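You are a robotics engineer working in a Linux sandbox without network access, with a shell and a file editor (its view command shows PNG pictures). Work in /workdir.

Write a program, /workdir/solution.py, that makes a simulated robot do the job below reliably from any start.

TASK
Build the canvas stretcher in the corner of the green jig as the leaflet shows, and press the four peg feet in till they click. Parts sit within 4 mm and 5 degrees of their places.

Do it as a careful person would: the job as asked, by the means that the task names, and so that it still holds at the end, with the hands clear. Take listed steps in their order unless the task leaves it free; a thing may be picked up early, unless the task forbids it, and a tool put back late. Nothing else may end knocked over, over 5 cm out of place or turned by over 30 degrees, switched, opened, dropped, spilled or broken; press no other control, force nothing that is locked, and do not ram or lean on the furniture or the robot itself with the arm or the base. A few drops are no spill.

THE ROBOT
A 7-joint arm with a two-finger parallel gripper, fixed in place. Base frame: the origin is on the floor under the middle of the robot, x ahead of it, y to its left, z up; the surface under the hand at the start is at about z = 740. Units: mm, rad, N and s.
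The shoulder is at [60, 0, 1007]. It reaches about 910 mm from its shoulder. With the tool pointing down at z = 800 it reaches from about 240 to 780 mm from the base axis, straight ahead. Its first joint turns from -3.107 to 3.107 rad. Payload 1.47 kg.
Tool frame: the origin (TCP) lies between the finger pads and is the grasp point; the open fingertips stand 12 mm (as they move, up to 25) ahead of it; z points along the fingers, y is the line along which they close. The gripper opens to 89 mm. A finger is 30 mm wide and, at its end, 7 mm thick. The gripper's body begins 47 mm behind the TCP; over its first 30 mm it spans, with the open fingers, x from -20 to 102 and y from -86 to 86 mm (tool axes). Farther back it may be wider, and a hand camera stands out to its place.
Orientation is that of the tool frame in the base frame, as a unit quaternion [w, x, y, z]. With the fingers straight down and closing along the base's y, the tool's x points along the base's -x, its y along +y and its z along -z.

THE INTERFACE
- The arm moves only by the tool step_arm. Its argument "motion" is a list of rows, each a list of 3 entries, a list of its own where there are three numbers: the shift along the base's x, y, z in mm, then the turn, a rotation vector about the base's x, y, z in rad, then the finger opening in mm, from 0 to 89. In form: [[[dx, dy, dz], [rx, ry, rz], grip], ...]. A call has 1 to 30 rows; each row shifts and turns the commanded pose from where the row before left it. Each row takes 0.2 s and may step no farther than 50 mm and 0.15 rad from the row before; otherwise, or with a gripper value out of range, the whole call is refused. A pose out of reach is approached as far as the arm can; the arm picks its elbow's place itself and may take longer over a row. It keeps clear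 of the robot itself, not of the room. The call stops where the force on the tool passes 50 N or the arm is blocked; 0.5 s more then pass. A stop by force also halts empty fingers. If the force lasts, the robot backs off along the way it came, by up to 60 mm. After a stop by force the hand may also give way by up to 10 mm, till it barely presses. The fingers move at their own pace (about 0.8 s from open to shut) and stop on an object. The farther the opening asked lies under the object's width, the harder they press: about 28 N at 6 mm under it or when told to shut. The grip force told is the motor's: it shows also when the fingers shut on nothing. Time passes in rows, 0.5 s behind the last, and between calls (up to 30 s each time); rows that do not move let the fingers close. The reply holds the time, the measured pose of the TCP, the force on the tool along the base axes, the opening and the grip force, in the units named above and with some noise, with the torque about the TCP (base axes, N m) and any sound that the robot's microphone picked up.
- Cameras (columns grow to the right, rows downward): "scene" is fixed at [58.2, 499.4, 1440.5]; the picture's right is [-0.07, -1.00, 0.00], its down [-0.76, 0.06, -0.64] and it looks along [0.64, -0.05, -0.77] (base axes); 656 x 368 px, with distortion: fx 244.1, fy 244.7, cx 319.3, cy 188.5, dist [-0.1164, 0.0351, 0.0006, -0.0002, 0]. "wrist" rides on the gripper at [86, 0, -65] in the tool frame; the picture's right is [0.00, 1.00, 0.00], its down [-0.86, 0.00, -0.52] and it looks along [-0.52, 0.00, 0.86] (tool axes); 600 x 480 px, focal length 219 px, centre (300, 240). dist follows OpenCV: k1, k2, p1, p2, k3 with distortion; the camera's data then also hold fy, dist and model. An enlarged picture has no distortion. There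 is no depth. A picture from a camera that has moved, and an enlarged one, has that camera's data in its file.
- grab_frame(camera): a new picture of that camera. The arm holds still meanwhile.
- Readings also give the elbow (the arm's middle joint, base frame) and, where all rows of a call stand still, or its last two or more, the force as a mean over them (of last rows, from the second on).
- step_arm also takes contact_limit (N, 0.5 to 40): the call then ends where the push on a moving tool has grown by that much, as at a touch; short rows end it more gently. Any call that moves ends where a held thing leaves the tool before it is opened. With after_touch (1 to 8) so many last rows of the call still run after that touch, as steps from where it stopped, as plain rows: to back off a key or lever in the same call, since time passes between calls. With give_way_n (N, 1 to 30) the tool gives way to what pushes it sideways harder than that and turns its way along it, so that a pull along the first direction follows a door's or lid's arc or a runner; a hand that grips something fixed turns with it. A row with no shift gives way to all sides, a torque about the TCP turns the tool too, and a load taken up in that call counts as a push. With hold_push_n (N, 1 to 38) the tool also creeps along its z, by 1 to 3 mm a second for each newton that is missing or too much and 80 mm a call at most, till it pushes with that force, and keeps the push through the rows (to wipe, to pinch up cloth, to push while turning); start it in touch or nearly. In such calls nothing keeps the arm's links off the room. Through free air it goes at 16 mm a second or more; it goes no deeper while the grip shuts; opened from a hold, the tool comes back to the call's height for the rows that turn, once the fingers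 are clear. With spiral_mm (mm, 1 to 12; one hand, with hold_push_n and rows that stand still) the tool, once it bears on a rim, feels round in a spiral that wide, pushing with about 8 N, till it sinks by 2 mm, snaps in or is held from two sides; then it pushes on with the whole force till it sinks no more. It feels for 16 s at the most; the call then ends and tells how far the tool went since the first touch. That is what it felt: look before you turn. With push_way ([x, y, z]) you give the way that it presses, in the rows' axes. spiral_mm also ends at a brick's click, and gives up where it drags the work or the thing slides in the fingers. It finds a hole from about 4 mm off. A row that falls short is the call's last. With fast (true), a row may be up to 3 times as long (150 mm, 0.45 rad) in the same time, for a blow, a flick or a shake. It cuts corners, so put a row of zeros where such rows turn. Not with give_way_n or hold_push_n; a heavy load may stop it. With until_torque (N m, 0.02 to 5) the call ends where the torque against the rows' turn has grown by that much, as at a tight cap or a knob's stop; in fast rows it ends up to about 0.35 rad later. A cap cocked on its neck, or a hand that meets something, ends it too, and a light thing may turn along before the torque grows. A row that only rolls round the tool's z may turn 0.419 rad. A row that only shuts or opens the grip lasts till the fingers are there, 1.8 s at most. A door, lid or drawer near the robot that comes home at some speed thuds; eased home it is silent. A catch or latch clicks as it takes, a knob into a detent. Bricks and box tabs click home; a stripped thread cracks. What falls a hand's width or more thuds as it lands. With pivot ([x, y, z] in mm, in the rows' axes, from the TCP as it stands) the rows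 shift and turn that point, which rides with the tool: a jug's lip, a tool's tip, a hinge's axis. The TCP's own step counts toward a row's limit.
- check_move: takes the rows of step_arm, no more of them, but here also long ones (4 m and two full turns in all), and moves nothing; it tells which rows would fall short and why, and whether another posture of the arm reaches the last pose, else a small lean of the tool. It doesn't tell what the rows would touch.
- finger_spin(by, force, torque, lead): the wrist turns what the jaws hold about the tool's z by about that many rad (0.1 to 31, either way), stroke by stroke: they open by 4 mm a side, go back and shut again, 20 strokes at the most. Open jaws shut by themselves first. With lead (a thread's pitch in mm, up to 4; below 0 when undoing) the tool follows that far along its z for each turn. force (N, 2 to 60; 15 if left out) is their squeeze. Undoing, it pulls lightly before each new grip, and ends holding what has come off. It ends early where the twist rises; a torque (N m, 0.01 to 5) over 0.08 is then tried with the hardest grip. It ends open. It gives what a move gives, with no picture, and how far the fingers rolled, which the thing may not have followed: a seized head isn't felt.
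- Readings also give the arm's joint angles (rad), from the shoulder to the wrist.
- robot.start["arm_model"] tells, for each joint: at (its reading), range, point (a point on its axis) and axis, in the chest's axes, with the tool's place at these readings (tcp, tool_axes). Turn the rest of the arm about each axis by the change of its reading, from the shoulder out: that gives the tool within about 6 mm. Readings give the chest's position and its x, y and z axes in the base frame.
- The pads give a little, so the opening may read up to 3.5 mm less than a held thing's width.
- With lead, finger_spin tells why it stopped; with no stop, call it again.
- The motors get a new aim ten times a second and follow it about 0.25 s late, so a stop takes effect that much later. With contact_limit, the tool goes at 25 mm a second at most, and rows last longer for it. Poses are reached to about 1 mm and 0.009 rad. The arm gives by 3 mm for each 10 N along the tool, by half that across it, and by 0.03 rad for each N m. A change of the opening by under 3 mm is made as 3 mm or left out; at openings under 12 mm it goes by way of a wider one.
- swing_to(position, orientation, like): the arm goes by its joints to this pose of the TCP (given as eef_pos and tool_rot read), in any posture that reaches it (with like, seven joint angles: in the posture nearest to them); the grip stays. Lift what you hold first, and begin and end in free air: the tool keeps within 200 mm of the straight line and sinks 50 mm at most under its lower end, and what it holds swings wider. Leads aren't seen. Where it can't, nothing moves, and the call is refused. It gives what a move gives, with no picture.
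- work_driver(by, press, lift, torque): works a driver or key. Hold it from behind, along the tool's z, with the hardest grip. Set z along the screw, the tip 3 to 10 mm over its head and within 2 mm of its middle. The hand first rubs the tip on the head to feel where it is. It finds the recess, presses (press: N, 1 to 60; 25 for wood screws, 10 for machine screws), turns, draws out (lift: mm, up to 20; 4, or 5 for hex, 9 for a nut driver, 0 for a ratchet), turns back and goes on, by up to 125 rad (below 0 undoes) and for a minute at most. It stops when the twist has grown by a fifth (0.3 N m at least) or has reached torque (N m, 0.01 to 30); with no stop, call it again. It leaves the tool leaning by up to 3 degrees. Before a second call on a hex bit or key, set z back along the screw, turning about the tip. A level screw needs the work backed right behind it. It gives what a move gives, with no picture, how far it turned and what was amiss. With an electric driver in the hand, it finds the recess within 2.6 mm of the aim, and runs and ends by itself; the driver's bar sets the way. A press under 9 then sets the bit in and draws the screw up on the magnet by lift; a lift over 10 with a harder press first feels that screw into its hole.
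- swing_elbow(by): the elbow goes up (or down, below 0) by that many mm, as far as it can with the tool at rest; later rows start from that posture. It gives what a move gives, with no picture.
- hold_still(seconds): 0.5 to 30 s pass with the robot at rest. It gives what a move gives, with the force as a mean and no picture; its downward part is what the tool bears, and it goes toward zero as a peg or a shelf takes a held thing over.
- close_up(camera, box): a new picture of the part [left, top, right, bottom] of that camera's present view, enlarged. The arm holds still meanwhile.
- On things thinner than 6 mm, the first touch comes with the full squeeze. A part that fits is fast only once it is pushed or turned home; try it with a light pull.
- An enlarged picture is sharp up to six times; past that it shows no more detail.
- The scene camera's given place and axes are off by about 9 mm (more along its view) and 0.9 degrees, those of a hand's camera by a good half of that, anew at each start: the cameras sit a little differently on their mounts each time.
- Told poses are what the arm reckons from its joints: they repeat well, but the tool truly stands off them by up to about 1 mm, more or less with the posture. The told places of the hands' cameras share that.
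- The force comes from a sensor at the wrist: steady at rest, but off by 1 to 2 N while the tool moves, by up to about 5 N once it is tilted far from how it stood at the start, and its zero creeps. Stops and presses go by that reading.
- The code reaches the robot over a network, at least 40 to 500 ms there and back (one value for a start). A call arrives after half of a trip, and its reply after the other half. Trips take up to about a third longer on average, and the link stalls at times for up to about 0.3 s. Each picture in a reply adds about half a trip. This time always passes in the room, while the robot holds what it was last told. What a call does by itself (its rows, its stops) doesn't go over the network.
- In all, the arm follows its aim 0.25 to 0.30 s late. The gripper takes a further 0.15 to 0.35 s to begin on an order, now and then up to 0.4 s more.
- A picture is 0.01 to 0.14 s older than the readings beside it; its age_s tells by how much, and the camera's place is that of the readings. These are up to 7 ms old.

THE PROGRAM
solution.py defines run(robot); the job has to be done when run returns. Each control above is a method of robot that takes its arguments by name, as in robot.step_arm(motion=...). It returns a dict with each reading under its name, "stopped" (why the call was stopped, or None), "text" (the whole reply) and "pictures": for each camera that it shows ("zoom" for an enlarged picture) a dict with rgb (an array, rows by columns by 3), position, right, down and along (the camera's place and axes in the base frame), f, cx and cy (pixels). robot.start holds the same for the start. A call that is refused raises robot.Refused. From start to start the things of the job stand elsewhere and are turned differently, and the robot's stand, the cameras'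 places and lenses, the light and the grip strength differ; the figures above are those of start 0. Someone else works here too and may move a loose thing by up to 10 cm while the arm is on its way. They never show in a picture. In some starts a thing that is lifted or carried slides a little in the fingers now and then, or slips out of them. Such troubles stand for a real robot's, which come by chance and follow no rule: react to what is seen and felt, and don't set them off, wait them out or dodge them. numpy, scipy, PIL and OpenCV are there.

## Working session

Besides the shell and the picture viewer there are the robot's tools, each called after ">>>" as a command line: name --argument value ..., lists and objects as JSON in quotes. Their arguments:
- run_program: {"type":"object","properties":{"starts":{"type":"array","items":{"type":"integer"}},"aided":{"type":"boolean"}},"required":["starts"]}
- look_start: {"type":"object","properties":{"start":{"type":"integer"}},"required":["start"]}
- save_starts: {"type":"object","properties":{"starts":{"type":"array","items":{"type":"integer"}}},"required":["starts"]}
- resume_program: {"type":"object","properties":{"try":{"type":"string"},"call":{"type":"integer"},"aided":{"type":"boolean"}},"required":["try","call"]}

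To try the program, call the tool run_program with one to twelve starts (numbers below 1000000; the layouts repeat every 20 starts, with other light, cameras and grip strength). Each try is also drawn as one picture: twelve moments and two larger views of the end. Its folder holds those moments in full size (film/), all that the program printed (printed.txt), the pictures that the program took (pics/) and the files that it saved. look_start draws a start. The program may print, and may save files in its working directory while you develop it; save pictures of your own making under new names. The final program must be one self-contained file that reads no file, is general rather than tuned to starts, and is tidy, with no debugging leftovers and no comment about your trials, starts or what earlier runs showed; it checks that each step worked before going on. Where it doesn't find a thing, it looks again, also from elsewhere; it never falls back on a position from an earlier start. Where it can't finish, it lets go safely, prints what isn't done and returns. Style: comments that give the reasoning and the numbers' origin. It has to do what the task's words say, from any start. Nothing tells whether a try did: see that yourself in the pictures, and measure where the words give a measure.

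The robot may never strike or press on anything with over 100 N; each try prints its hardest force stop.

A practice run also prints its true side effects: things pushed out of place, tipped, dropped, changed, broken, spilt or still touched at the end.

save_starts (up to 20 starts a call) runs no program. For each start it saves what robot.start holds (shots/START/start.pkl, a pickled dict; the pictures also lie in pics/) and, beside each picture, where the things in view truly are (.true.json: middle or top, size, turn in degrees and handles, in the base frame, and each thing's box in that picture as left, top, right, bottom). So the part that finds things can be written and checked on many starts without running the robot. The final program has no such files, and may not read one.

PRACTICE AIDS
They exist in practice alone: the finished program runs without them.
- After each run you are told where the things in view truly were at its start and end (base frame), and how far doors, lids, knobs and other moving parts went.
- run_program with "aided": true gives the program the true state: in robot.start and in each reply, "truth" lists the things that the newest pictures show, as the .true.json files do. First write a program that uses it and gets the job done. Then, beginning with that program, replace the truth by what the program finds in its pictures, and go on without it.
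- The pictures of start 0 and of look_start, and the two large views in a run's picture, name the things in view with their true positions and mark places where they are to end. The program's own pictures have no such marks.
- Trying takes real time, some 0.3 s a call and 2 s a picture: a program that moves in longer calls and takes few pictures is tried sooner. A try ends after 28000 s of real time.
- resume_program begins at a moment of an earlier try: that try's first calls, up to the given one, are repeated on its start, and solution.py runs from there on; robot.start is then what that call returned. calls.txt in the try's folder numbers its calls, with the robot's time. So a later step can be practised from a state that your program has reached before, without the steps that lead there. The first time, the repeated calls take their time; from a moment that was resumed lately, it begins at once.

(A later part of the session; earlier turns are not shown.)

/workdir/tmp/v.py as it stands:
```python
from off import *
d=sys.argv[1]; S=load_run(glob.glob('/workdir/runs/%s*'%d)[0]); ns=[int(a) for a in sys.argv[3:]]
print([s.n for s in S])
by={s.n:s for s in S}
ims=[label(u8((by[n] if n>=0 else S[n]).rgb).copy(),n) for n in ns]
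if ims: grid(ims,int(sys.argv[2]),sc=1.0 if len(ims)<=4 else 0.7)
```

```bash
cd /workdir && awk '/CHECKPOINT 214/,/CHECKPOINT 249/' runs/046_start84/log.txt | cut -c1-190 | head -24; awk '/CHECKPOINT 495/,0' runs/046_start79/log.txt | cut -c1-150 | grep -v close_up | sed -n '20,75p'
```

```text
## CHECKPOINT 214 
## bring cross brace
215 312s swing_to  -> [179.1, 352.9, 879.2] F [0.4, 0.9, 0.0] w 57.9 q [1.244,-0.283,0.044,2.646,-0.155,0.648,0.775]  
216 close_up {'camera': 'wrist', 'box': [0, 23, 311, 273]}
218 314s step_arm n7 d[-158.3  202.3  -11.3] w0.22 g58  -> [21.0, 555.5, 867.9] F [0.4, 1.3, 0.7] w 57.9 q [1.449,0.356,0.325,1.937,-0.611,0.852,1.660]  
219 close_up {'camera': 'wrist', 'box': [278, 34, 577, 274]}
## inspect cross[-276.8, -50.0, -5.2]/86 
## pick_up cross[-276.8, -50.0, -5.2]/86 w24/48 cost 0.0 hold [ 0.  0. 20.] lean 0
220 317s step_arm n1 d[0. 0. 0.] w0.00 g48  -> [19.7, 555.7, 868.7] F [-0.1, 0.8, 0.0] w 48.0 q [1.449,0.354,0.326,1.937,-0.609,0.850,1.658]  
221 323s swing_to  -> [155.8, 489.2, 850.2] F [-0.1, 0.6, 0.1] w 48.0 q [1.293,0.243,0.086,2.096,-0.024,0.799,-2.466]  
222 323s step_arm n1 d[  0.1  -0.4 -30.6] w0.01 g48  -> [156.3, 488.4, 819.7] F [0.4, 0.9, 0.2] w 48.0 q [1.290,0.305,0.089,2.108,-0.042,0.737,-2.452]  
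223 close_up {'camera': 'wrist', 'box': [150, 116, 423, 335]}
224 325s step_arm n4 d[ -0.3  -0.2 -14. ] w0.00 g48  -> [155.7, 487.9, 805.6] F [0.3, 0.9, 0.1] w 48.0 q [1.290,0.332,0.091,2.119,-0.049,0.700,-2.447]  
225 326s step_arm n4 d[-0.1  0.7 -3. ] w0.01 g48  -> [156.3, 489.4, 802.0] F [0.3, 0.9, 0.0] w 48.0 q [1.290,0.339,0.089,2.122,-0.056,0.681,-2.442]  
226 328s step_arm n10 d[ -0.  -0. -28.] w0.00 g48 {'contact_limit': 4.0} -> [155.8, 489.2, 787.2] F [0.8, 0.2, 0.7] w 48.0 q [1.323,0.370,0.058,2.128,-0.042,0.644,-2.452] {'stopped in row 7'
## TROUBLE in pick_up the fingers met something beside the cross brace
227 329s step_arm n1 d[0. 0. 0.] w0.00 g48  -> [155.7, 489.3, 787.2] F [0.5, 0.2, 0.6] w 48.0 q [1.323,0.370,0.058,2.128,-0.042,0.644,-2.450]  
228 330s step_arm n3 d[ 0.  0. 45.] w0.00 g48  -> [155.8, 488.6, 832.3] F [0.4, 0.5, -0.2] w 48.0 q [1.307,0.276,0.075,2.110,-0.037,0.756,-2.456]  
229 332s step_arm n1 d[0. 0. 0.] w0.00 g89  -> [155.8, 488.7, 832.3] F [0.2, 0.7, -0.1] w 88.8 q [1.307,0.276,0.073,2.108,-0.037,0.756,-2.456]  
230 332s step_arm n1 d[ 0.   0.  17.8] w0.00 g89  -> [155.5, 488.5, 849.5] F [0.3, 0.2, -0.1] w 88.8 q [1.302,0.244,0.080,2.094,-0.035,0.803,-2.457]  
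231 338s swing_to  -> [542.7, 184.9, 979.8] F [0.3, 0.5, -0.3] w 88.8 q [0.653,0.045,-0.093,2.051,-0.651,0.990,1.655]  
232 close_up {'camera': 'wrist', 'box': [98, 12, 506, 339]}
234 340s step_arm n5 d[  94.6 -138.8   21.2] w0.38 g89  -> [637.0, 45.5, 1000.0] F [0.6, 0.4, -0.3] w 88.8 q [0.267,0.264,-0.161,1.651,-0.105,1.117,0.902]  
235 close_up {'camera': 'wrist', 'box': [73, 26, 476, 348]}
515 858s step_arm n15 d[-105.8  -98.2   -7.9] w1.42 g0  -> [371.7, -156.2, 823.7] F [-1.5, -1.5, 1.0] w 18.4 q [-1.482,0.166,0.391,2.704,1.398,1.162,-
516 859s step_arm n2 d[ 0.  0. 23.] w0.00 g0  -> [371.7, -155.0, 846.3] F [-1.4, -1.5, 1.0] w 18.4 q [-1.478,0.058,0.391,2.728,1.386,1.208,-2.754]  
## _aim_peg in hand [ 1.1  0.8 22.3] [-0.91 -0.01  0.41] hole off [ 0.7 -0.3  0. ] 
518 862s step_arm n7 d[ -0.2   0.2 -24.9] w0.04 g0 {'contact_limit': 4.0} -> [371.8, -155.7, 821.0] F [-1.2, -1.6, 1.3] w 18.4 q [-1.456,0.136,0.393,2
519 864s step_arm n4 d[ 0.  0. -4.] w0.00 g0  -> [371.8, -155.8, 817.6] F [-1.4, -1.6, 1.1] w 18.4 q [-1.454,0.152,0.391,2.710,1.412,1.121,-2.829]  
520 865s step_arm n4 d[-0.4  0.5 -3. ] w0.01 g0  -> [370.7, -155.2, 814.5] F [-1.4, -1.6, 1.0] w 18.4 q [-1.450,0.154,0.391,2.714,1.415,1.107,-2.836] 
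521 868s step_arm n19 d[  0.   0. -13.] w0.00 g0 {'contact_limit': 2.5} -> [371.6, -155.3, 807.3] F [-1.2, -1.7, 1.6] w 18.4 q [-1.445,0.188,0.389,2.7
522 870s step_arm n1 d[ 0.   0.  -1.5] w0.00 g0  -> [371.3, -155.3, 807.2] F [-0.1, -1.3, 4.4] w 18.4 q [-1.447,0.192,0.387,2.704,1.421,1.094,-2.862] 
523 870s step_arm n1 d[-0.7 -0.3 -0.3] w0.00 g0  -> [370.0, -155.5, 805.3] F [-1.2, -1.7, 1.1] w 18.4 q [-1.447,0.197,0.386,2.704,1.421,1.089,-2.866] 
524 872s step_arm n1 d[-0.7  0.1 -1.5] w0.00 g0  -> [369.2, -155.5, 804.1] F [-1.0, -1.6, 1.2] w 18.4 q [-1.447,0.199,0.382,2.704,1.419,1.089,-2.869] 
## _feel_in True [-2.2 -0.2 -6.5] n524 pads 1.8 
525 873s step_arm n1 d[0. 0. 0.] w0.00 g32  -> [369.2, -155.4, 804.1] F [-1.1, -1.7, 1.2] w 32.0 q [-1.447,0.199,0.384,2.704,1.419,1.089,-2.869]  
526 874s step_arm n3 d[ 0.  0. 45.] w0.00 g32  -> [369.2, -155.0, 848.5] F [-1.3, -1.6, 1.0] w 32.0 q [-1.445,-0.002,0.379,2.747,1.384,1.182,-2.724]  
527 876s hold_still {'seconds': 0.5} -> [369.3, -155.0, 848.8] F [-1.3, -1.6, 0.9] w 32.0 q [-1.445,-0.002,0.377,2.747,1.386,1.183,-2.724]  
## CHECKPOINT 527 
## press near right peg
528 878s step_arm n1 d[0. 0. 0.] w0.00 g0  -> [369.3, -155.0, 848.8] F [-1.4, -1.5, 0.9] w 0.0 q [-1.445,-0.002,0.377,2.747,1.386,1.183,-2.724]  
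529 879s step_arm n2 d[ 0.   0.  40.9] w0.00 g0  -> [369.2, -154.8, 889.7] F [-1.1, -1.4, 1.0] w 0.0 q [-1.436,-0.176,0.354,2.766,1.349,1.271,-2.588] 
530 882s swing_to  -> [389.5, -145.0, 889.9] F [-0.1, -0.3, 0.7] w 0.0 q [-0.398,-0.264,-0.014,2.552,-0.009,0.850,-0.932]  
531 883s step_arm n1 d[ -0.4  -0.5 -35.4] w0.00 g0  -> [388.2, -145.8, 854.6] F [0.1, -0.3, 0.7] w 0.0 q [-0.398,-0.183,-0.023,2.592,-0.003,0.740,-0.9
532 888s step_arm n30 d[  0.   0. -30.] w0.00 g0 {'contact_limit': 2.5} -> [388.5, -146.2, 834.1] F [0.0, -0.4, 1.4] w 0.0 q [-0.396,-0.131,-0.024,2.6
533 889s step_arm n1 d[ 0.  0. -2.] w0.00 g0  -> [388.9, -146.6, 834.0] F [-1.0, -0.4, 4.8] w 0.0 q [-0.396,-0.129,-0.024,2.613,-0.003,0.663,-0.942]  
534 890s step_arm n1 d[-0.2  0.  -2. ] w0.00 g0  -> [389.0, -146.6, 833.8] F [-1.5, -0.6, 8.6] w 0.0 q [-0.396,-0.131,-0.024,2.613,-0.003,0.660,-0.941
535 891s step_arm n1 d[-0.4 -0.1 -2. ] w0.00 g0  -> [389.7, -147.1, 833.9] F [-3.0, -0.5, 12.9] w 0.0 q [-0.396,-0.127,-0.024,2.611,-0.005,0.660,-0.94
536 892s step_arm n1 d[-0.8 -0.  -2. ] w0.00 g0  -> [389.7, -147.6, 833.8] F [-2.8, -0.3, 14.8] w 0.0 q [-0.396,-0.127,-0.026,2.613,-0.005,0.656,-0.94
537 893s step_arm n1 d[-0.7  0.  -2. ] w0.00 g0  -> [389.4, -147.5, 833.3] F [-2.9, -0.7, 18.1] w 0.0 q [-0.396,-0.129,-0.026,2.615,-0.005,0.653,-0.94
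538 894s step_arm n1 d[-0.7 -0.1 -2. ] w0.00 g0  -> [389.3, -148.5, 833.2] F [-3.0, -0.5, 22.1] w 0.0 q [-0.396,-0.129,-0.026,2.616,-0.005,0.649,-0.94
539 895s step_arm n1 d[-0.8 -0.  -2. ] w0.00 g0  -> [389.3, -149.0, 833.0] F [-3.9, -1.4, 25.5] w 0.0 q [-0.396,-0.129,-0.028,2.618,-0.007,0.646,-0.94
540 896s step_arm n1 d[-1.  -0.2 -2. ] w0.00 g0  -> [389.4, -149.4, 833.1] F [-4.3, -1.3, 29.9] w 0.0 q [-0.398,-0.129,-0.028,2.618,-0.007,0.644,-0.94
541 897s step_arm n1 d[-1.1 -0.2 -2. ] w0.00 g0  -> [389.3, -149.9, 833.0] F [-4.0, -1.7, 32.8] w 0.0 q [-0.398,-0.129,-0.030,2.620,-0.007,0.641,-0.94
542 898s step_arm n1 d[-1.  -0.3 -2. ] w0.00 g0  -> [389.1, -150.8, 833.0] F [-4.0, -1.8, 36.1] w 0.0 q [-0.400,-0.129,-0.031,2.621,-0.007,0.635,-0.94
543 899s step_arm n1 d[-1.  -0.3 -2. ] w0.00 g0  -> [389.0, -151.3, 832.7] F [-3.7, 0.5, 39.5] w 0.0 q [-0.400,-0.129,-0.033,2.623,-0.007,0.630,-0.955
544 900s step_arm n1 d[-0.9  0.2 -1. ] w0.00 g0  -> [388.9, -151.5, 832.7] F [-2.5, -0.5, 39.1] w 0.0 q [-0.400,-0.133,-0.033,2.627,-0.005,0.627,-0.95
545 901s step_arm n1 d[-0.6 -0.  -1. ] w0.00 g0  -> [389.0, -151.5, 832.6] F [-2.9, -0.6, 40.9] w 0.0 q [-0.400,-0.133,-0.033,2.628,-0.005,0.625,-0.95
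546 902s step_arm n1 d[-0.7 -0.1 -1. ] w0.00 g0  -> [388.8, -151.7, 832.6] F [-2.1, -0.1, 42.5] w 0.0 q [-0.400,-0.133,-0.033,2.630,-0.003,0.621,-0.95
547 903s step_arm n1 d[-0.5  0.1 -1. ] w0.00 g0  -> [388.6, -151.8, 832.6] F [-1.4, 0.6, 44.0] w 0.0 q [-0.400,-0.134,-0.035,2.632,-0.002,0.618,-0.962
548 904s step_arm n1 d[-0.4  0.2 -1. ] w0.00 g0  -> [388.6, -151.8, 832.5] F [-1.8, -0.7, 45.7] w 0.0 q [-0.400,-0.136,-0.035,2.634,-0.003,0.616,-0.95
549 905s step_arm n1 d[-0.4 -0.1 -1. ] w0.00 g0  -> [388.7, -151.7, 832.5] F [-2.5, -0.5, 47.6] w 0.0 q [-0.400,-0.136,-0.035,2.634,-0.003,0.614,-0.95
550 908s step_arm n13 d[11.2  0.9 48.4] w0.00 g0  -> [388.2, -145.5, 854.0] F [0.3, -0.6, 0.9] w 0.0 q [-0.389,-0.185,-0.030,2.597,-0.002,0.733,-0.941
551 910s step_arm n1 d[0. 0. 0.] w0.00 g89  -> [388.3, -145.6, 854.0] F [0.2, -0.5, 0.7] w 88.9 q [-0.389,-0.185,-0.030,2.597,-0.002,0.733,-0.941]  
552 912s swing_to  -> [401.3, -33.5, 985.9] F [0.6, -0.9, 0.6] w 88.9 q [-0.096,-0.592,-0.002,2.566,0.000,0.993,0.000]  
## check_frame *-0.2,-0.2,-0.3,-0.3 | -0.0,-1.2,-0.5,-0.5 | *0.6,0.4,-0.4,-0.4 | 0.3,-1.0,-0.2,-0.2 | -1.4,-1.4,-0.1,-2.0  jig [454.2 -41.3] -90.08 
## press False 
554 914s hold_still {'seconds': 0.5} -> [400.4, -34.2, 985.8] F [0.4, -0.9, 0.4] w 88.9 q [-0.099,-0.593,-0.002,2.569,0.000,0.993,0.002]  
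## CHECKPOINT 554 
## slide left short bar
555 915s step_arm n1 d[0. 0. 0.] w0.00 g58  -> [400.4, -34.2, 985.8] F [0.4, -0.7, 0.5] w 58.0 q [-0.099,-0.593,-0.002,2.569,0.000,0.993,0.002]  
557 918s step_arm n5 d[  72.5  107.2 -145.5] w0.20 g58  -> [473.1, 73.2, 839.8] F [0.1, -0.4, 0.7] w 58.0 q [0.007,0.035,0.169,2.405,-0.010,0.698,0.18
558 919s step_arm n4 d[ -5.   0. -14.] w0.00 g58  -> [468.6, 72.7, 826.1] F [0.2, -0.7, 0.9] w 58.0 q [0.007,0.052,0.168,2.435,-0.016,0.651,0.192]  
559 921s step_arm n4 d[ 0.2  1.  -3. ] w0.01 g58  -> [467.9, 74.2, 823.1] F [0.2, -0.4, 1.1] w 58.0 q [0.009,0.063,0.169,2.431,-0.016,0.651,0.195]  
560 924s step_arm n10 d[  0.   0. -28.] w0.00 g58 {'contact_limit': 4.0} -> [468.4, 73.8, 795.4] F [0.1, -0.3, 1.0] w 58.0 q [0.012,0.136,0.164,2.443,
561 925s step_arm n4 d[ 2.5 -0.   0. ] w0.00 g58  -> [470.3, 74.0, 795.4] F [0.0, -0.3, 1.0] w 58.0 q [0.012,0.141,0.162,2.436,-0.042,0.569,0.213]  
562 926s step_arm n3 d[ 2.5 -0.3 -0. ] w0.00 g58  -> [473.1, 74.3, 795.5] F [-0.1, -0.6, 0.7] w 58.0 q [0.012,0.148,0.162,2.426,-0.044,0.572,0.213]  
563 929s step_arm n1 d[0. 0. 0.] w0.00 g0  -> [473.5, 74.1, 795.6] F [-0.3, -0.8, 1.0] w 33.8 q [0.012,0.148,0.162,2.424,-0.044,0.574,0.213]  
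564 930s step_arm n8 d[ 3.  -0.   0.8] w0.00 g0 {'contact_limit': 3.0} -> [473.5, 74.1, 795.6] F [-0.4, -0.7, 1.2] w 33.8 q [0.012,0.148,0.162,2.424,-
565 932s step_arm n1 d[0. 0. 0.] w0.00 g58  -> [473.6, 74.1, 795.6] F [0.1, -0.5, 0.8] w 58.0 q [0.012,0.148,0.162,2.424,-0.044,0.572,0.213]  
```

```bash
cd /workdir && ./py tmp/v.py 046_start84 2 216 219 223 254 | cut -c1-50
```

```text
[1, 3, 13, 15, 17, 19, 22, 26, 29, 33, 36, 39, 41,
```

View /workdir/tmp/a.png

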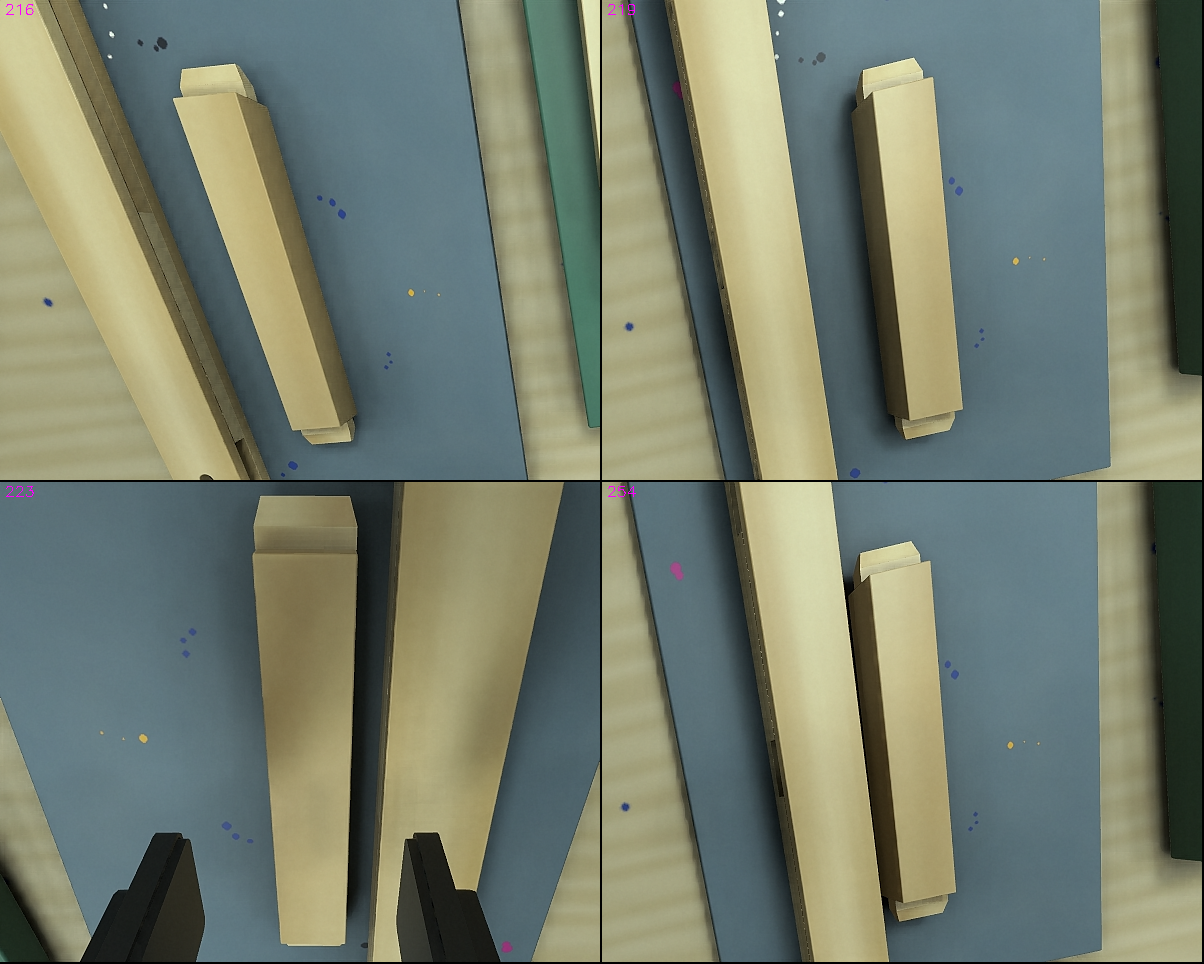

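>>> run_program --starts '[85,86,87,88,89,90,91,92,93,94,95,96]'

```text
start 85: the program ran to its end; ended at 1002 s after 645 calls; force stops 0; side effects: none; picture: runs/047_start85/film.png
truly, at the start (base frame, mm): long bar middle [406.0, 316.0, 755.0], turned 178.0 degrees; long bar middle [459.0, 189.0, 755.0], turned -176.0 degrees; cross brace middle [431.0, 251.0, 755.0], turned -176.0 degrees; short bar middle [459.0, -264.0, 755.0], turned 180.0 degrees; short bar middle [289.0, -327.0, 749.0], turned 96.0 degrees; peg foot middle [397.0, -455.0, 749.0], turned 105.0 degrees; peg foot middle [394.0, -312.0, 755.0], turned -1.0 degrees; peg foot middle [609.0, -295.0, 749.0], turned 142.0 degrees; peg foot middle [594.0, -399.0, 749.0], turned -87.0 degrees; short bar board middle [455.0, -330.0, 749.0], turned -90.0 degrees; corner jig middle [455.0, -40.0, 754.0], turned -90.0 degrees
truly, at the end (base frame, mm): long bar middle [390.0, -37.0, 769.0], turned 90.0 degrees; long bar middle [560.0, -37.0, 769.0], turned -90.0 degrees; cross brace middle [475.0, -37.0, 769.0], turned 180.0 degrees; short bar middle [475.0, 74.0, 769.0], turned 0.0 degrees; short bar middle [475.0, -147.0, 769.0], turned 180.0 degrees; peg foot middle [390.0, -147.0, 785.0], turned -151.0 degrees; peg foot middle [560.0, 73.0, 785.0], turned 83.0 degrees; peg foot middle [560.0, -147.0, 785.0], turned -92.0 degrees; peg foot middle [390.0, 73.0, 785.0], turned 108.0 degrees; corner jig middle [455.0, -40.0, 754.0], turned -90.0 degrees; stretcher leaflet middle [719.0, -5.0, 873.0], turned -88.0 degrees; long bar board middle [451.0, 252.0, 743.0], turned -86.0 degrees; short bar board middle [455.0, -330.0, 749.0], turned -90.0 degrees
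The stretcher is built and its four pegs have clicked in.
calls 645

start 86: the program ran to its end; ended at 995 s after 692 calls; force stops 0; side effects: none; picture: runs/047_start86/film.png
truly, at the start (base frame, mm): long bar middle [163.0, 598.0, 755.0], turned -136.0 degrees; long bar middle [295.0, 522.0, 755.0], turned -141.0 degrees; cross brace middle [193.0, 538.0, 755.0], turned -136.0 degrees; short bar middle [582.0, 209.0, 755.0], turned -135.0 degrees; short bar middle [593.0, 150.0, 755.0], turned -135.0 degrees; peg foot middle [694.0, 34.0, 749.0], turned -88.0 degrees; peg foot middle [599.0, -11.0, 749.0], turned -90.0 degrees; peg foot middle [764.0, 253.0, 749.0], turned -77.0 degrees; peg foot middle [723.0, 120.0, 754.0], turned -25.0 degrees; short bar board middle [626.0, 159.0, 749.0], turned -45.0 degrees
truly, at the end (base frame, mm): long bar middle [373.0, 321.0, 769.0], turned 135.0 degrees; long bar middle [492.0, 441.0, 769.0], turned -45.0 degrees; cross brace middle [433.0, 381.0, 769.0], turned -135.0 degrees; short bar middle [355.0, 460.0, 769.0], turned 45.0 degrees; short bar middle [511.0, 303.0, 769.0], turned -135.0 degrees; peg foot middle [450.0, 243.0, 785.0], turned -44.0 degrees; peg foot middle [295.0, 399.0, 785.0], turned 74.0 degrees; peg foot middle [415.0, 519.0, 785.0], turned 166.0 degrees; peg foot middle [570.0, 364.0, 785.0], turned -150.0 degrees; corner jig middle [421.0, 365.0, 754.0], turned -45.0 degrees; long bar board middle [207.0, 551.0, 743.0], turned -46.0 degrees; stretcher leaflet middle [633.0, 585.0, 873.0], turned -41.0 degrees; short bar board middle [625.0, 159.0, 749.0], turned -45.0 degrees
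Looking again: stopped in row 7: the held thing left the tool; the commanded pose is now the measured one.
Looking again: the peg foot is not where it was.
The stretcher is built and its four pegs have clicked in.
calls 692

start 87: the program ran to its end; ended at 1557 s after 1147 calls; force stops 0; side effects: st foot1 on the floor; picture: runs/047_start87/film.png
truly, at the start (base frame, mm): long bar middle [447.0, 273.0, 755.0], turned -176.0 degrees; long bar middle [461.0, 146.0, 755.0], turned -176.0 degrees; cross brace middle [388.0, 206.0, 755.0], turned 4.0 degrees; short bar middle [459.0, -314.0, 755.0], turned -180.0 degrees; short bar middle [452.0, -380.0, 755.0], turned -180.0 degrees; peg foot middle [304.0, -443.0, 749.0], turned -17.0 degrees; peg foot middle [327.0, -319.0, 751.0], turned 168.0 degrees; peg foot middle [618.0, -391.0, 749.0], turned -56.0 degrees; peg foot middle [427.0, -517.0, 749.0], turned 49.0 degrees; corner jig middle [455.0, -90.0, 754.0], turned -90.0 degrees; short bar board middle [455.0, -380.0, 749.0], turned -90.0 degrees; stretcher leaflet middle [758.0, -98.0, 873.0], turned -90.0 degrees
truly, at the end (base frame, mm): long bar middle [391.0, -87.0, 769.0], turned 90.0 degrees; long bar middle [559.0, -87.0, 769.0], turned -90.0 degrees; cross brace middle [475.0, -87.0, 769.0], turned 0.0 degrees; short bar middle [475.0, 23.0, 769.0], turned 0.0 degrees; short bar middle [475.0, -197.0, 769.0], turned 0.0 degrees; peg foot middle [559.0, -197.0, 785.0], turned -90.0 degrees; peg foot middle [559.0, 23.0, 785.0], turned 43.0 degrees; peg foot middle [391.0, 23.0, 785.0], turned 148.0 degrees; corner jig middle [455.0, -90.0, 754.0], turned -90.0 degrees; long bar board middle [452.0, 209.0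, 743.0], turned -86.0 degrees; stretcher leaflet middle [758.0, -98.0, 873.0], turned -90.0 degrees; short bar board middle [455.0, -380.0, 749.0], turned -90.0 degrees
Looking again: the fingers did not close on the peg foot.
Looking again: no peg foot is to be seen.
Looking again: no peg foot is to be seen.
Looking again: no peg foot is to be seen.
Looking again: no peg foot is to be seen.
Looking again: no peg foot is to be seen.
Looking again: no peg foot is to be seen.
Looking again: no peg foot is to be seen.
Looking again: no peg foot is to be seen.
Looking again: no peg foot is to be seen.
Looking again: no peg foot is to be seen.
Looking again: no peg foot is to be seen.
Looking again: no peg foot is to be seen.
Looking again: no peg foot is to be seen.
Looking again: no peg foot is to be seen.
Looking again: no peg foot is to be seen.
Looking again: no peg foot is to be seen.
Looking again: no peg foot is to be seen.
Looking again: no peg foot is to be seen.
Looking again: no peg foot is to be seen.
Looking again: no peg foot is to be seen.
Looking again: no peg foot is to be seen.
Looking again: no peg foot is to be seen.
Looking again: no peg foot is to be seen.
Looking again: no peg foot is to be seen.
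Looking again: no peg foot is to be seen.
Looking again: no peg foot is to be seen.
Looking again: no peg foot is to be seen.
Looking again: no peg foot is to be seen.
Looking again: no peg foot is to be seen.
Giving up: no peg foot is to be seen.
Not done: near right peg.
calls 1117

start 88: the program ran to its end; ended at 1065 s after 596 calls; force stops 0; side effects: none; picture: runs/047_start88/film.png
truly, at the start (base frame, mm): long bar middle [86.0, 591.0, 753.0], turned 48.0 degrees; long bar middle [295.0, 534.0, 755.0], turned 34.0 degrees; cross brace middle [202.0, 555.0, 755.0], turned -135.0 degrees; short bar middle [582.0, 209.0, 755.0], turned -135.0 degrees; short bar middle [624.0, 157.0, 755.0], turned -135.0 degrees; peg foot middle [691.0, 78.0, 751.0], turned -109.0 degrees; peg foot middle [533.0, 16.0, 749.0], turned -168.0 degrees; peg foot middle [807.0, 197.0, 749.0], turned -13.0 degrees; peg foot middle [756.0, 262.0, 749.0], turned 32.0 degrees; short bar board middle [626.0, 159.0, 749.0], turned -45.0 degrees; corner jig middle [421.0, 364.0, 754.0], turned -45.0 degrees
truly, at the end (base frame, mm): long bar middle [371.0, 321.0, 769.0], turned 135.0 degrees; long bar middle [492.0, 441.0, 769.0], turned -45.0 degrees; cross brace middle [432.0, 381.0, 769.0], turned -135.0 degrees; short bar middle [354.0, 459.0, 769.0], turned -135.0 degrees; short bar middle [510.0, 303.0, 769.0], turned -135.0 degrees; peg foot middle [294.0, 399.0, 785.0], turned 93.0 degrees; peg foot middle [569.0, 363.0, 785.0], turned -110.0 degrees; peg foot middle [449.0, 243.0, 785.0], turned -58.0 degrees; peg foot middle [414.0, 519.0, 785.0], turned 156.0 degrees; corner jig middle [421.0, 364.0, 754.0], turned -45.0 degrees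; short bar board middle [626.0, 159.0, 749.0], turned -45.0 degrees; stretcher leaflet middle [569.0, 644.0, 873.0], turned -49.0 degrees; long bar board middle [216.0, 569.0, 743.0], turned -45.0 degrees
The stretcher is built and its four pegs have clicked in.
calls 593

start 89: the program ran to its end; ended at 880 s after 576 calls; force stops 0; side effects: none; picture: runs/047_start89/film.png
truly, at the start (base frame, mm): long bar middle [367.0, 451.0, 753.0], turned 106.0 degrees; long bar middle [409.0, 236.0, 755.0], turned -180.0 degrees; cross brace middle [385.0, 300.0, 755.0], turned -180.0 degrees; short bar middle [409.0, -214.0, 755.0], turned -180.0 degrees; short bar middle [402.0, -280.0, 755.0], turned -180.0 degrees; peg foot middle [258.0, -252.0, 749.0], turned -119.0 degrees; peg foot middle [400.0, -415.0, 749.0], turned 67.0 degrees; peg foot middle [566.0, -282.0, 749.0], turned -129.0 degrees; peg foot middle [566.0, -364.0, 749.0], turned 105.0 degrees; corner jig middle [405.0, 10.0, 754.0], turned -90.0 degrees; stretcher leaflet middle [716.0, 3.0, 873.0], turned -82.0 degrees; short bar board middle [405.0, -280.0, 749.0], turned -90.0 degrees
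truly, at the end (base frame, mm): long bar middle [339.0, 12.0, 769.0], turned 91.0 degrees; long bar middle [509.0, 14.0, 769.0], turned -90.0 degrees; cross brace middle [424.0, 13.0, 769.0], turned 1.0 degrees; short bar middle [424.0, 124.0, 769.0], turned -179.0 degrees; short bar middle [425.0, -97.0, 769.0], turned 1.0 degrees; peg foot middle [508.0, 124.0, 785.0], turned 116.0 degrees; peg foot middle [341.0, -98.0, 785.0], turned -128.0 degrees; peg foot middle [509.0, -96.0, 785.0], turned -76.0 degrees; peg foot middle [338.0, 122.0, 785.0], turned 149.0 degrees; corner jig middle [405.0, 10.0, 754.0], turned -90.0 degrees; stretcher leaflet middle [716.0, 3.0, 873.0], turned -82.0 degrees; short bar board middle [405.0, -280.0, 749.0], turned -90.0 degrees; long bar board middle [405.0, 300.0, 743.0], turned -90.0 degrees
Looking again: stopped in row 11: the held thing left the tool; the commanded pose is now the measured one.
The stretcher is built and its four pegs have clicked in.
calls 576

start 90: the program ran to its end; ended at 1096 s after 712 calls; force stops 0; side effects: none; picture: runs/047_start90/film.png
truly, at the start (base frame, mm): long bar middle [199.0, 647.0, 755.0], turned -133.0 degrees; long bar middle [295.0, 563.0, 755.0], turned -133.0 degrees; cross brace middle [232.0, 588.0, 755.0], turned -133.0 degrees; short bar middle [617.0, 244.0, 755.0], turned -135.0 degrees; short bar middle [659.0, 192.0, 755.0], turned -135.0 degrees; peg foot middle [566.0, 56.0, 749.0], turned 57.0 degrees; peg foot middle [752.0, 89.0, 749.0], turned -23.0 degrees; peg foot middle [778.0, 177.0, 754.0], turned -24.0 degrees; peg foot middle [810.0, 263.0, 749.0], turned -67.0 degrees; corner jig middle [456.0, 400.0, 754.0],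 turned -45.0 degrees; long bar board middle [246.0, 603.0, 743.0], turned -43.0 degrees
truly, at the end (base frame, mm): long bar middle [407.0, 356.0, 769.0], turned 135.0 degrees; long bar middle [528.0, 476.0, 769.0], turned -45.0 degrees; cross brace middle [468.0, 416.0, 769.0], turned -135.0 degrees; short bar middle [390.0, 494.0, 769.0], turned -135.0 degrees; short bar middle [546.0, 338.0, 769.0], turned -135.0 degrees; peg foot middle [450.0, 554.0, 785.0], turned 168.0 degrees; peg foot middle [485.0, 278.0, 785.0], turned -65.0 degrees; peg foot middle [329.0, 434.0, 785.0], turned 160.0 degrees; peg foot middle [605.0, 398.0, 785.0], turned -62.0 degrees; corner jig middle [456.0, 400.0, 754.0], turned -45.0 degrees; long bar board middle [246.0, 603.0, 743.0], turned -43.0 degrees; short bar board middle [661.0, 194.0, 749.0], turned -45.0 degrees; stretcher leaflet middle [593.0, 694.0, 873.0], turned -51.0 degrees
Looking again: stopped in row 10: the held thing left the tool; the commanded pose is now the measured one.
Looking again: stopped in row 12: the held thing left the tool; the commanded pose is now the measured one.
The stretcher is built and its four pegs have clicked in.
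calls 712

start 91: the program ran to its end; ended at 1032 s after 560 calls; force stops 0; side effects: none; picture: runs/047_start91/film.png
truly, at the start (base frame, mm): long bar middle [388.0, 368.0, 755.0], turned 178.0 degrees; long bar middle [411.0, 275.0, 755.0], turned -164.0 degrees; cross brace middle [349.0, 445.0, 749.0], turned -7.0 degrees; short bar middle [434.0, -216.0, 755.0], turned 172.0 degrees; short bar middle [297.0, -379.0, 754.0], turned 0.0 degrees; peg foot middle [256.0, -215.0, 749.0], turned -152.0 degrees; peg foot middle [239.0, -311.0, 749.0], turned 38.0 degrees; peg foot middle [430.0, -314.0, 755.0], turned 95.0 degrees; peg foot middle [537.0, -366.0, 751.0], turned -77.0 degrees; corner jig middle [405.0, 10.0, 754.0], turned -90.0 degrees; stretcher leaflet middle [697.0, 57.0, 873.0], turned -99.0 degrees; short bar board middle [405.0, -280.0, 749.0], turned -90.0 degrees; long bar board middle [386.0, 304.0, 743.0], turned -92.0 degrees
truly, at the end (base frame, mm): long bar middle [340.0, 14.0, 769.0], turned 90.0 degrees; long bar middle [509.0, 14.0, 769.0], turned -90.0 degrees; cross brace middle [425.0, 14.0, 769.0], turned 180.0 degrees; short bar middle [424.0, 124.0, 769.0], turned 180.0 degrees; short bar middle [425.0, -96.0, 769.0], turned -180.0 degrees; peg foot middle [509.0, 124.0, 785.0], turned 117.0 degrees; peg foot middle [339.0, 124.0, 785.0], turned 153.0 degrees; peg foot middle [510.0, -96.0, 785.0], turned -90.0 degrees; peg foot middle [340.0, -96.0, 785.0], turned -162.0 degrees; corner jig middle [405.0, 10.0, 754.0], turned -90.0 degrees; stretcher leaflet middle [697.0, 57.0, 873.0], turned -99.0 degrees; long bar board middle [386.0, 304.0, 743.0], turned -92.0 degrees; short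 bar board middle [407.0, -280.0, 749.0], turned -90.0 degrees
Looking again: the short bar is not where it was.
The stretcher is built and its four pegs have clicked in.
calls 557

start 92: the program ran to its end; ended at 1167 s after 677 calls; force stops 0; side effects: none; picture: runs/047_start92/film.png
truly, at the start (base frame, mm): long bar middle [49.0, 576.0, 754.0], turned 88.0 degrees; long bar middle [225.0, 501.0, 755.0], turned -129.0 degrees; cross brace middle [160.0, 522.0, 755.0], turned -129.0 degrees; short bar middle [482.0, 141.0, 755.0], turned 48.0 degrees; short bar middle [588.0, 122.0, 755.0], turned -135.0 degrees; peg foot middle [677.0, 18.0, 749.0], turned 160.0 degrees; peg foot middle [498.0, 14.0, 749.0], turned -25.0 degrees; peg foot middle [767.0, 185.0, 749.0], turned 179.0 degrees; peg foot middle [706.0, 103.0, 754.0], turned -76.0 degrees; corner jig middle [385.0, 329.0, 754.0], turned -45.0 degrees; stretcher leaflet middle [596.0, 555.0, 873.0], turned -50.0 degrees; long bar board middle [172.0, 538.0, 743.0], turned -39.0 degrees
truly, at the end (base frame, mm): long bar middle [337.0, 285.0, 769.0], turned 135.0 degrees; long bar middle [457.0, 405.0, 769.0], turned -45.0 degrees; cross brace middle [397.0, 346.0, 769.0], turned -135.0 degrees; short bar middle [320.0, 423.0, 769.0], turned 45.0 degrees; short bar middle [475.0, 268.0, 769.0], turned -135.0 degrees; peg foot middle [415.0, 207.0, 785.0], turned 158.0 degrees; peg foot middle [379.0, 483.0, 785.0], turned 120.0 degrees; peg foot middle [259.0, 363.0, 785.0], turned -29.0 degrees; peg foot middle [535.0, 327.0, 785.0], turned -72.0 degrees; corner jig middle [386.0, 329.0, 754.0], turned -45.0 degrees; long bar board middle [172.0, 538.0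, 743.0], turned -39.0 degrees; stretcher leaflet middle [596.0, 555.0, 873.0], turned -50.0 degrees; short bar board middle [590.0, 124.0, 749.0], turned -45.0 degrees
Looking again: the long bar is not where it was.
The stretcher is built and its four pegs have clicked in.
calls 674

start 93: the program ran to its end; ended at 999 s after 626 calls; force stops 0; side effects: none; picture: runs/047_start93/film.png
truly, at the start (base frame, mm): long bar middle [39.0, 679.0, 753.0], turned -56.0 degrees; long bar middle [231.0, 555.0, 755.0], turned 45.0 degrees; cross brace middle [122.0, 526.0, 755.0], turned 48.0 degrees; short bar middle [547.0, 244.0, 755.0], turned -135.0 degrees; short bar middle [588.0, 192.0, 755.0], turned -135.0 degrees; peg foot middle [669.0, 80.0, 749.0], turned 62.0 degrees; peg foot middle [513.0, 69.0, 749.0], turned -48.0 degrees; peg foot middle [744.0, 274.0, 749.0], turned 110.0 degrees; peg foot middle [785.0, 204.0, 749.0], turned 169.0 degrees; corner jig middle [385.0, 400.0, 754.0], turned -45.0 degrees; long bar board middle [167.0, 596.0, 743.0], turned -44.0 degrees
truly, at the end (base frame, mm): long bar middle [337.0, 357.0, 769.0], turned 135.0 degrees; long bar middle [457.0, 477.0, 769.0], turned -45.0 degrees; cross brace middle [397.0, 417.0, 769.0], turned -135.0 degrees; short bar middle [319.0, 495.0, 769.0], turned -135.0 degrees; short bar middle [475.0, 339.0, 769.0], turned -135.0 degrees; peg foot middle [259.0, 435.0, 785.0], turned 138.0 degrees; peg foot middle [379.0, 555.0, 785.0], turned 164.0 degrees; peg foot middle [534.0, 399.0, 785.0], turned -45.0 degrees; peg foot middle [414.0, 279.0, 785.0], turned 16.0 degrees; corner jig middle [386.0, 400.0, 754.0], turned -45.0 degrees; short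 bar board middle [591.0, 195.0, 749.0], turned -45.0 degrees; long bar board middle [167.0, 596.0, 743.0], turned -44.0 degrees; stretcher leaflet middle [561.0, 654.0, 873.0], turned -31.0 degrees
Looking again: the peg foot is not where it was.
The stretcher is built and its four pegs have clicked in.
calls 626

start 94: the program ran to its end; ended at 838 s after 531 calls; force stops 0; side effects: none; picture: runs/047_start94/film.png
truly, at the start (base frame, mm): long bar middle [455.0, 314.0, 755.0], turned -180.0 degrees; long bar middle [459.0, 186.0, 755.0], turned -180.0 degrees; cross brace middle [435.0, 250.0, 755.0], turned -180.0 degrees; short bar middle [390.0, -238.0, 755.0], turned -170.0 degrees; short bar middle [452.0, -330.0, 755.0], turned -180.0 degrees; peg foot middle [309.0, -420.0, 749.0], turned -139.0 degrees; peg foot middle [295.0, -356.0, 749.0], turned -51.0 degrees; peg foot middle [626.0, -337.0, 749.0], turned 154.0 degrees; peg foot middle [602.0, -453.0, 749.0], turned 134.0 degrees; short bar board middle [455.0, -330.0, 749.0], turned -90.0 degrees; corner jig middle [455.0, -40.0, 754.0], turned -90.0 degrees
truly, at the end (base frame, mm): long bar middle [390.0, -36.0, 769.0], turned 90.0 degrees; long bar middle [559.0, -36.0, 769.0], turned -90.0 degrees; cross brace middle [475.0, -36.0, 769.0], turned -180.0 degrees; short bar middle [475.0, 74.0, 769.0], turned 0.0 degrees; short bar middle [475.0, -147.0, 769.0], turned 0.0 degrees; peg foot middle [390.0, 74.0, 785.0], turned 120.0 degrees; peg foot middle [560.0, -146.0, 785.0], turned -92.0 degrees; peg foot middle [559.0, 74.0, 785.0], turned 92.0 degrees; peg foot middle [390.0, -146.0, 785.0], turned -51.0 degrees; corner jig middle [455.0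, -40.0, 754.0], turned -90.0 degrees; stretcher leaflet middle [731.0, -39.0, 873.0], turned -84.0 degrees; long bar board middle [455.0, 250.0, 743.0], turned -90.0 degrees; short bar board middle [455.0, -330.0, 749.0], turned -90.0 degrees
Looking again: the cross brace is not where it was.
The stretcher is built and its four pegs have clicked in.
calls 530

start 95: the program ran to its end; ended at 946 s after 603 calls; force stops 0; side effects: none; picture: runs/047_start95/film.png
truly, at the start (base frame, mm): long bar middle [170.0, 685.0, 755.0], turned -135.0 degrees; long bar middle [270.0, 583.0, 755.0], turned 48.0 degrees; cross brace middle [202.0, 626.0, 755.0], turned -135.0 degrees; short bar middle [535.0, 280.0, 754.0], turned 48.0 degrees; short bar middle [600.0, 244.0, 755.0], turned 36.0 degrees; peg foot middle [595.0, 49.0, 749.0], turned -68.0 degrees; peg foot middle [517.0, 103.0, 749.0], turned -108.0 degrees; peg foot middle [733.0, 187.0, 751.0], turned -75.0 degrees; peg foot middle [758.0, 336.0, 749.0], turned -64.0 degrees; corner jig middle [421.0, 435.0, 754.0], turned -45.0 degrees; short bar board middle [626.0, 230.0, 749.0], turned -45.0 degrees
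truly, at the end (base frame, mm): long bar middle [374.0, 391.0, 769.0], turned 135.0 degrees; long bar middle [492.0, 511.0, 769.0], turned -45.0 degrees; cross brace middle [433.0, 451.0, 769.0], turned 45.0 degrees; short bar middle [355.0, 529.0, 769.0], turned 45.0 degrees; short bar middle [511.0, 373.0, 769.0], turned 45.0 degrees; peg foot middle [451.0, 313.0, 785.0], turned 140.0 degrees; peg foot middle [415.0, 589.0, 785.0], turned 165.0 degrees; peg foot middle [296.0, 469.0, 785.0], turned 128.0 degrees; peg foot middle [570.0, 433.0, 785.0], turned -83.0 degrees; corner jig middle [421.0, 435.0, 754.0], turned -45.0 degrees; stretcher leaflet middle [597.0, 665.0, 873.0], turned -54.0 degrees; short bar board middle [626.0, 230.0, 749.0], turned -45.0 degrees; long bar board middle [216.0, 640.0, 743.0], turned -45.0 degrees
Looking again: stopped in row 7: the held thing left the tool; the commanded pose is now the measured one.
The stretcher is built and its four pegs have clicked in.
calls 603

start 96: the program ran to its end; ended at 982 s after 666 calls; force stops 0; side effects: none; picture: runs/047_start96/film.png
truly, at the start (base frame, mm): long bar middle [40.0, 668.0, 755.0], turned -134.0 degrees; long bar middle [135.0, 581.0, 755.0], turned -134.0 degrees; cross brace middle [72.0, 609.0, 755.0], turned -134.0 degrees; short bar middle [385.0, 181.0, 755.0], turned 49.0 degrees; short bar middle [465.0, 153.0, 755.0], turned -126.0 degrees; peg foot middle [564.0, 51.0, 749.0], turned -94.0 degrees; peg foot middle [476.0, 41.0, 749.0], turned 91.0 degrees; peg foot middle [639.0, 287.0, 749.0], turned -158.0 degrees; peg foot middle [662.0, 202.0, 754.0], turned -96.0 degrees; corner jig middle [315.0, 400.0, 754.0],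 turned -45.0 degrees; stretcher leaflet middle [544.0, 563.0, 873.0], turned -46.0 degrees; long bar board middle [86.0, 623.0, 743.0], turned -44.0 degrees; short bar board middle [520.0, 194.0, 749.0], turned -45.0 degrees
truly, at the end (base frame, mm): long bar middle [267.0, 356.0, 769.0], turned 135.0 degrees; long bar middle [386.0, 476.0, 769.0], turned -45.0 degrees; cross brace middle [327.0, 416.0, 769.0], turned -135.0 degrees; short bar middle [249.0, 494.0, 769.0], turned 45.0 degrees; short bar middle [405.0, 338.0, 769.0], turned 45.0 degrees; peg foot middle [345.0, 278.0, 785.0], turned 150.0 degrees; peg foot middle [464.0, 398.0, 785.0], turned -46.0 degrees; peg foot middle [308.0, 554.0, 785.0], turned 163.0 degrees; peg foot middle [189.0, 434.0, 785.0], turned -33.0 degrees; corner jig middle [315.0, 400.0, 754.0], turned -45.0 degrees; stretcher leaflet middle [544.0, 563.0, 873.0], turned -46.0 degrees; short bar board middle [520.0, 194.0, 749.0], turned -45.0 degrees; long bar board middle [86.0, 623.0, 743.0], turned -44.0 degrees
Looking again: the cross brace is not where it was.
The stretcher is built and its four pegs have clicked in.
calls 666
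```

```bash
cd /workdir && grep "##" runs/047_start87/log.txt | grep -v "mortise\|bias\|measure_held\|check_frame\|no peg foot" | cut -c1-260 | awk '/plant/{f=1} f||/survey/' | head -40; grep -n -B22 -A8 "did not close" runs/047_start87/log.txt | cut -c1-200
```

```text
## survey peg f[230.0, -123.4, -8.8]/-106 peg f[305.2, 167.0, -11.1]/-147 peg f[423.4, -31.4, -11.3]/47 peg f[354.1, -145.4, -12.0]/-107 short[289.7, -2.1, -4.4]/90 long [-235.7, 5.8, -5.1]/94 short[223.9, 4.1, -3.7]/90 long [-363.2, -8.0, -5.0]/94 cross[-295.
## plant far left peg
## inspect peg f[230.3, -123.5, -7.6]/-105 
## pick_up peg f[230.3, -123.5, -7.6]/-105 w19/41 cost 0.0 hold [-6.  0. 21.] lean 9
## TROUBLE in pick_up the fingers did not close on the peg foot
## survey peg f[305.2, 166.5, -11.3]/-145 peg f[422.8, -32.1, -10.8]/45 peg f[353.8, -146.4, -11.0]/-107 
## CHECKPOINT 356 
## plant far left peg
## inspect peg f[305.5, 166.3, -10.5]/-146 
## put_aside peg foot
## pick_up peg f[305.5, 166.3, -10.5]/-146 w19/41 cost 0.0 hold [ 0.  0. 18.] lean 0
## carry 
## set_down 
## CHECKPOINT 381 
## plant far left peg
## inspect peg f[290.8, 64.0, -5.4]/-180 
## pick_up peg f[290.8, 64.0, -5.4]/-180 w19/41 cost 0.0 hold [-6.  0. 21.] lean 24
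## carry 
## _aim_peg in hand [ 1.8  0.5 21.5] [-0.9   0.    0.43] hole off [ 0.  -0.3  0. ] 
## _feel_in True [-0.1  0.2 -7.3] n406 pads 0.4 
## CHECKPOINT 409 
## press far left peg
## press True 
## CHECKPOINT 423 
## plant far right peg
## inspect peg f[354.3, -145.1, -10.8]/-107 
## pick_up peg f[354.3, -145.1, -10.8]/-107 w19/41 cost 0.0 hold [-6.  0. 21.] lean 23
## carry 
## _aim_peg in hand [ 2.3 -0.9 23.2] [-0.9  -0.    0.45] hole off [-0.6  0.6  0. ] 
## _feel_in True [-0.1  0.4 -7.2] n451 pads 0.8 
## CHECKPOINT 454 
## press far right peg
## press True 
## CHECKPOINT 469 
## plant near left peg
## inspect peg f[423.3, -31.1, -10.8]/46 
## pick_up peg f[423.3, -31.1, -10.8]/46 w19/41 cost 0.0 hold [-6.  0. 21.] lean 23
## carry 
## _aim_peg in hand [ 1.1 -0.2 20.2] [-0.92 -0.01  0.4 ] hole off [ 0.8 -0.2  0. ] 
## _feel_in True [ 0.5 -1.  -5.9] n499 pads 1.6 
365-## slide bias 0.01 0.22 
366-316 478s hold_still {'seconds': 0.5} -> [473.3, -162.3, 984.8] F [0.0, 0.7, -0.3] w 58.0 q [-0.325,-0.038,-0.124,2.026,0.161,1.236,-2.080]  
367-## CHECKPOINT 316 
368-## plant far left peg
369-318 480s step_arm n7 d[-124.8 -175.2 -134.8] w0.17 g58  -> [348.0, -336.9, 849.2] F [0.2, 0.4, 0.4] w 58.0 q [-0.527,0.091,-0.337,2.307,0.038,0.749,-2.468]  
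370-319 close_up {'camera': 'wrist', 'box': [219, 171, 321, 252]}
371-321 482s step_arm n3 d[ -38.1 -107.3  -25.5] w0.35 g58  -> [311.7, -444.5, 825.3] F [-0.2, 0.0, 0.1] w 58.0 q [-0.883,0.562,-0.286,1.684,0.304,1.257,-2.868]  
372-322 close_up {'camera': 'wrist', 'box': [254, 51, 376, 149]}
373-## inspect peg f[230.3, -123.5, -7.6]/-105 
374-## pick_up peg f[230.3, -123.5, -7.6]/-105 w19/41 cost 0.0 hold [-6.  0. 21.] lean 9
375-323 485s step_arm n1 d[0. 0. 0.] w0.00 g41  -> [310.6, -443.8, 824.2] F [0.1, 0.3, 0.3] w 41.2 q [-0.883,0.560,-0.286,1.689,0.305,1.253,-2.869]  
376-324 486s step_arm n1 d[ 0.   0.  24.3] w0.00 g41  -> [310.6, -444.2, 848.6] F [-0.2, 0.3, 0.6] w 41.2 q [-0.883,0.525,-0.290,1.669,0.290,1.306,-2.855]  
377-325 490s swing_to  -> [333.0, -319.6, 849.6] F [0.1, 0.1, 0.3] w 41.2 q [-0.750,0.098,-0.077,2.267,-0.098,0.908,-0.492]  
378-326 491s step_arm n1 d[ -0.4  -0.2 -30.9] w0.00 g41  -> [331.9, -320.3, 818.4] F [-0.3, -0.2, 0.7] w 41.2 q [-0.750,0.162,-0.082,2.290,-0.098,0.822,-0.490]  
379-327 close_up {'camera': 'wrist', 'box': [240, 199, 340, 279]}
380-328 492s step_arm n4 d[  0.3  -0.5 -10. ] w0.01 g41  -> [332.6, -320.6, 808.2] F [-0.2, 0.4, 0.5] w 41.2 q [-0.754,0.187,-0.082,2.293,-0.084,0.794,-0.494]  
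381-329 494s step_arm n4 d[ 0.4  0.3 -3. ] w0.01 g41  -> [332.1, -319.9, 805.1] F [-0.3, 0.0, 0.4] w 41.2 q [-0.749,0.197,-0.084,2.292,-0.096,0.794,-0.482] {'heard': 'thud, thud'} 
382-330 496s step_arm n10 d[  0.   0. -28.] w0.00 g41 {'contact_limit': 4.0} -> [333.2, -320.4, 777.0] F [-0.2, 0.2, 0.7] w 41.2 q [-0.805,0.265,-0.028,2.297,-0.117,0.719,-0.459]  
383-331 498s step_arm n1 d[0. 0. 0.] w0.00 g27  -> [332.7, -319.7, 777.2] F [-0.3, 0.1, 0.8] w 27.2 q [-0.805,0.264,-0.028,2.302,-0.117,0.717,-0.459]  
384-332 501s step_arm n12 d[ 0.  0. -7.] w0.00 g27 {'contact_limit': 2.5} -> [333.1, -320.5, 772.6] F [-0.6, 0.0, 3.4] w 27.2 q [-0.803,0.276,-0.030,2.299,-0.119,0.707,-0.459] {'stopped in row 12': "t
385-333 502s step_arm n1 d[0. 0. 0.] w0.00 g0  -> [333.0, -320.3, 772.6] F [-0.2, -0.2, 0.4] w 0.0 q [-0.803,0.276,-0.030,2.299,-0.119,0.709,-0.459]  
386-334 504s step_arm n1 d[0. 0. 0.] w0.00 g29  -> [333.0, -320.3, 772.6] F [0.0, 0.1, 0.6] w 28.8 q [-0.803,0.276,-0.030,2.299,-0.119,0.709,-0.459]  
387:## TROUBLE in pick_up the fingers did not close on the peg foot
388-335 504s step_arm n1 d[0. 0. 0.] w0.00 g29  -> [333.0, -320.3, 772.6] F [-0.2, 0.0, 0.4] w 28.8 q [-0.803,0.276,-0.030,2.299,-0.119,0.709,-0.459]  
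389-336 506s step_arm n3 d[ 0.  0. 45.] w0.00 g29  -> [332.7, -319.7, 817.8] F [-0.4, -0.3, -0.2] w 28.8 q [-0.799,0.168,-0.031,2.285,-0.106,0.831,-0.475]  
390-337 508s step_arm n1 d[0. 0. 0.] w0.00 g89  -> [333.2, -320.1, 817.9] F [0.0, -0.2, 0.1] w 88.8 q [-0.799,0.169,-0.031,2.281,-0.106,0.831,-0.475]  
391-338 508s step_arm n1 d[ 0.   0.  31.7] w0.00 g89  -> [332.8, -319.7, 849.4] F [0.1, -0.3, 0.4] w 88.8 q [-0.794,0.105,-0.033,2.258,-0.101,0.918,-0.483]  
392-339 512s swing_to  -> [472.0, -301.2, 979.5] F [0.1, -0.1, 0.9] w 88.8 q [-0.490,0.024,0.058,2.075,-0.658,0.991,1.667]  
393-340 close_up {'camera': 'wrist', 'box': [78, 2, 515, 352]}
394-341 516s swing_to  -> [376.2, -544.1, 988.4] F [0.6, 0.2, 0.3] w 88.8 q [-1.176,0.443,0.031,1.449,0.346,1.152,-1.358]  
395-342 close_up {'camera': 'wrist', 'box': [21, 0, 441, 336]}
```

```bash
cd /workdir && ./py tmp/v.py 047_start87 2 319 322 327 340 | cut -c1-30; grep -n "time\|^32[3-9]\|^33[0-3]" runs/047_start87/calls.txt | head -14 | cut -c1-160; ls runs/047_start87 | head -20 | tr '\n' ' '
```

```text
[1, 3, 13, 15, 17, 19, 22, 26,
323:323 485.3 s step_arm
324:324 486.4 s step_arm
325:325 489.9 s swing_to
326:326 490.7 s step_arm
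327:327 490.8 s close_up
328:328 492.4 s step_arm
329:329 493.9 s step_arm
330:330 496.5 s step_arm
331:331 497.8 s step_arm
332:332 500.8 s step_arm
333:333 502.2 s step_arm
calls.txt film film.png log.txt pics printed.txt shots.pkl solution.py state_1012.pkl state_1033.pkl state_1054.pkl state_1074.pkl state_1095.pkl state_1116.pkl state_122.pkl state_137.pkl state_156.pkl state_181.pkl state_196.pkl state_214.pkl 
```

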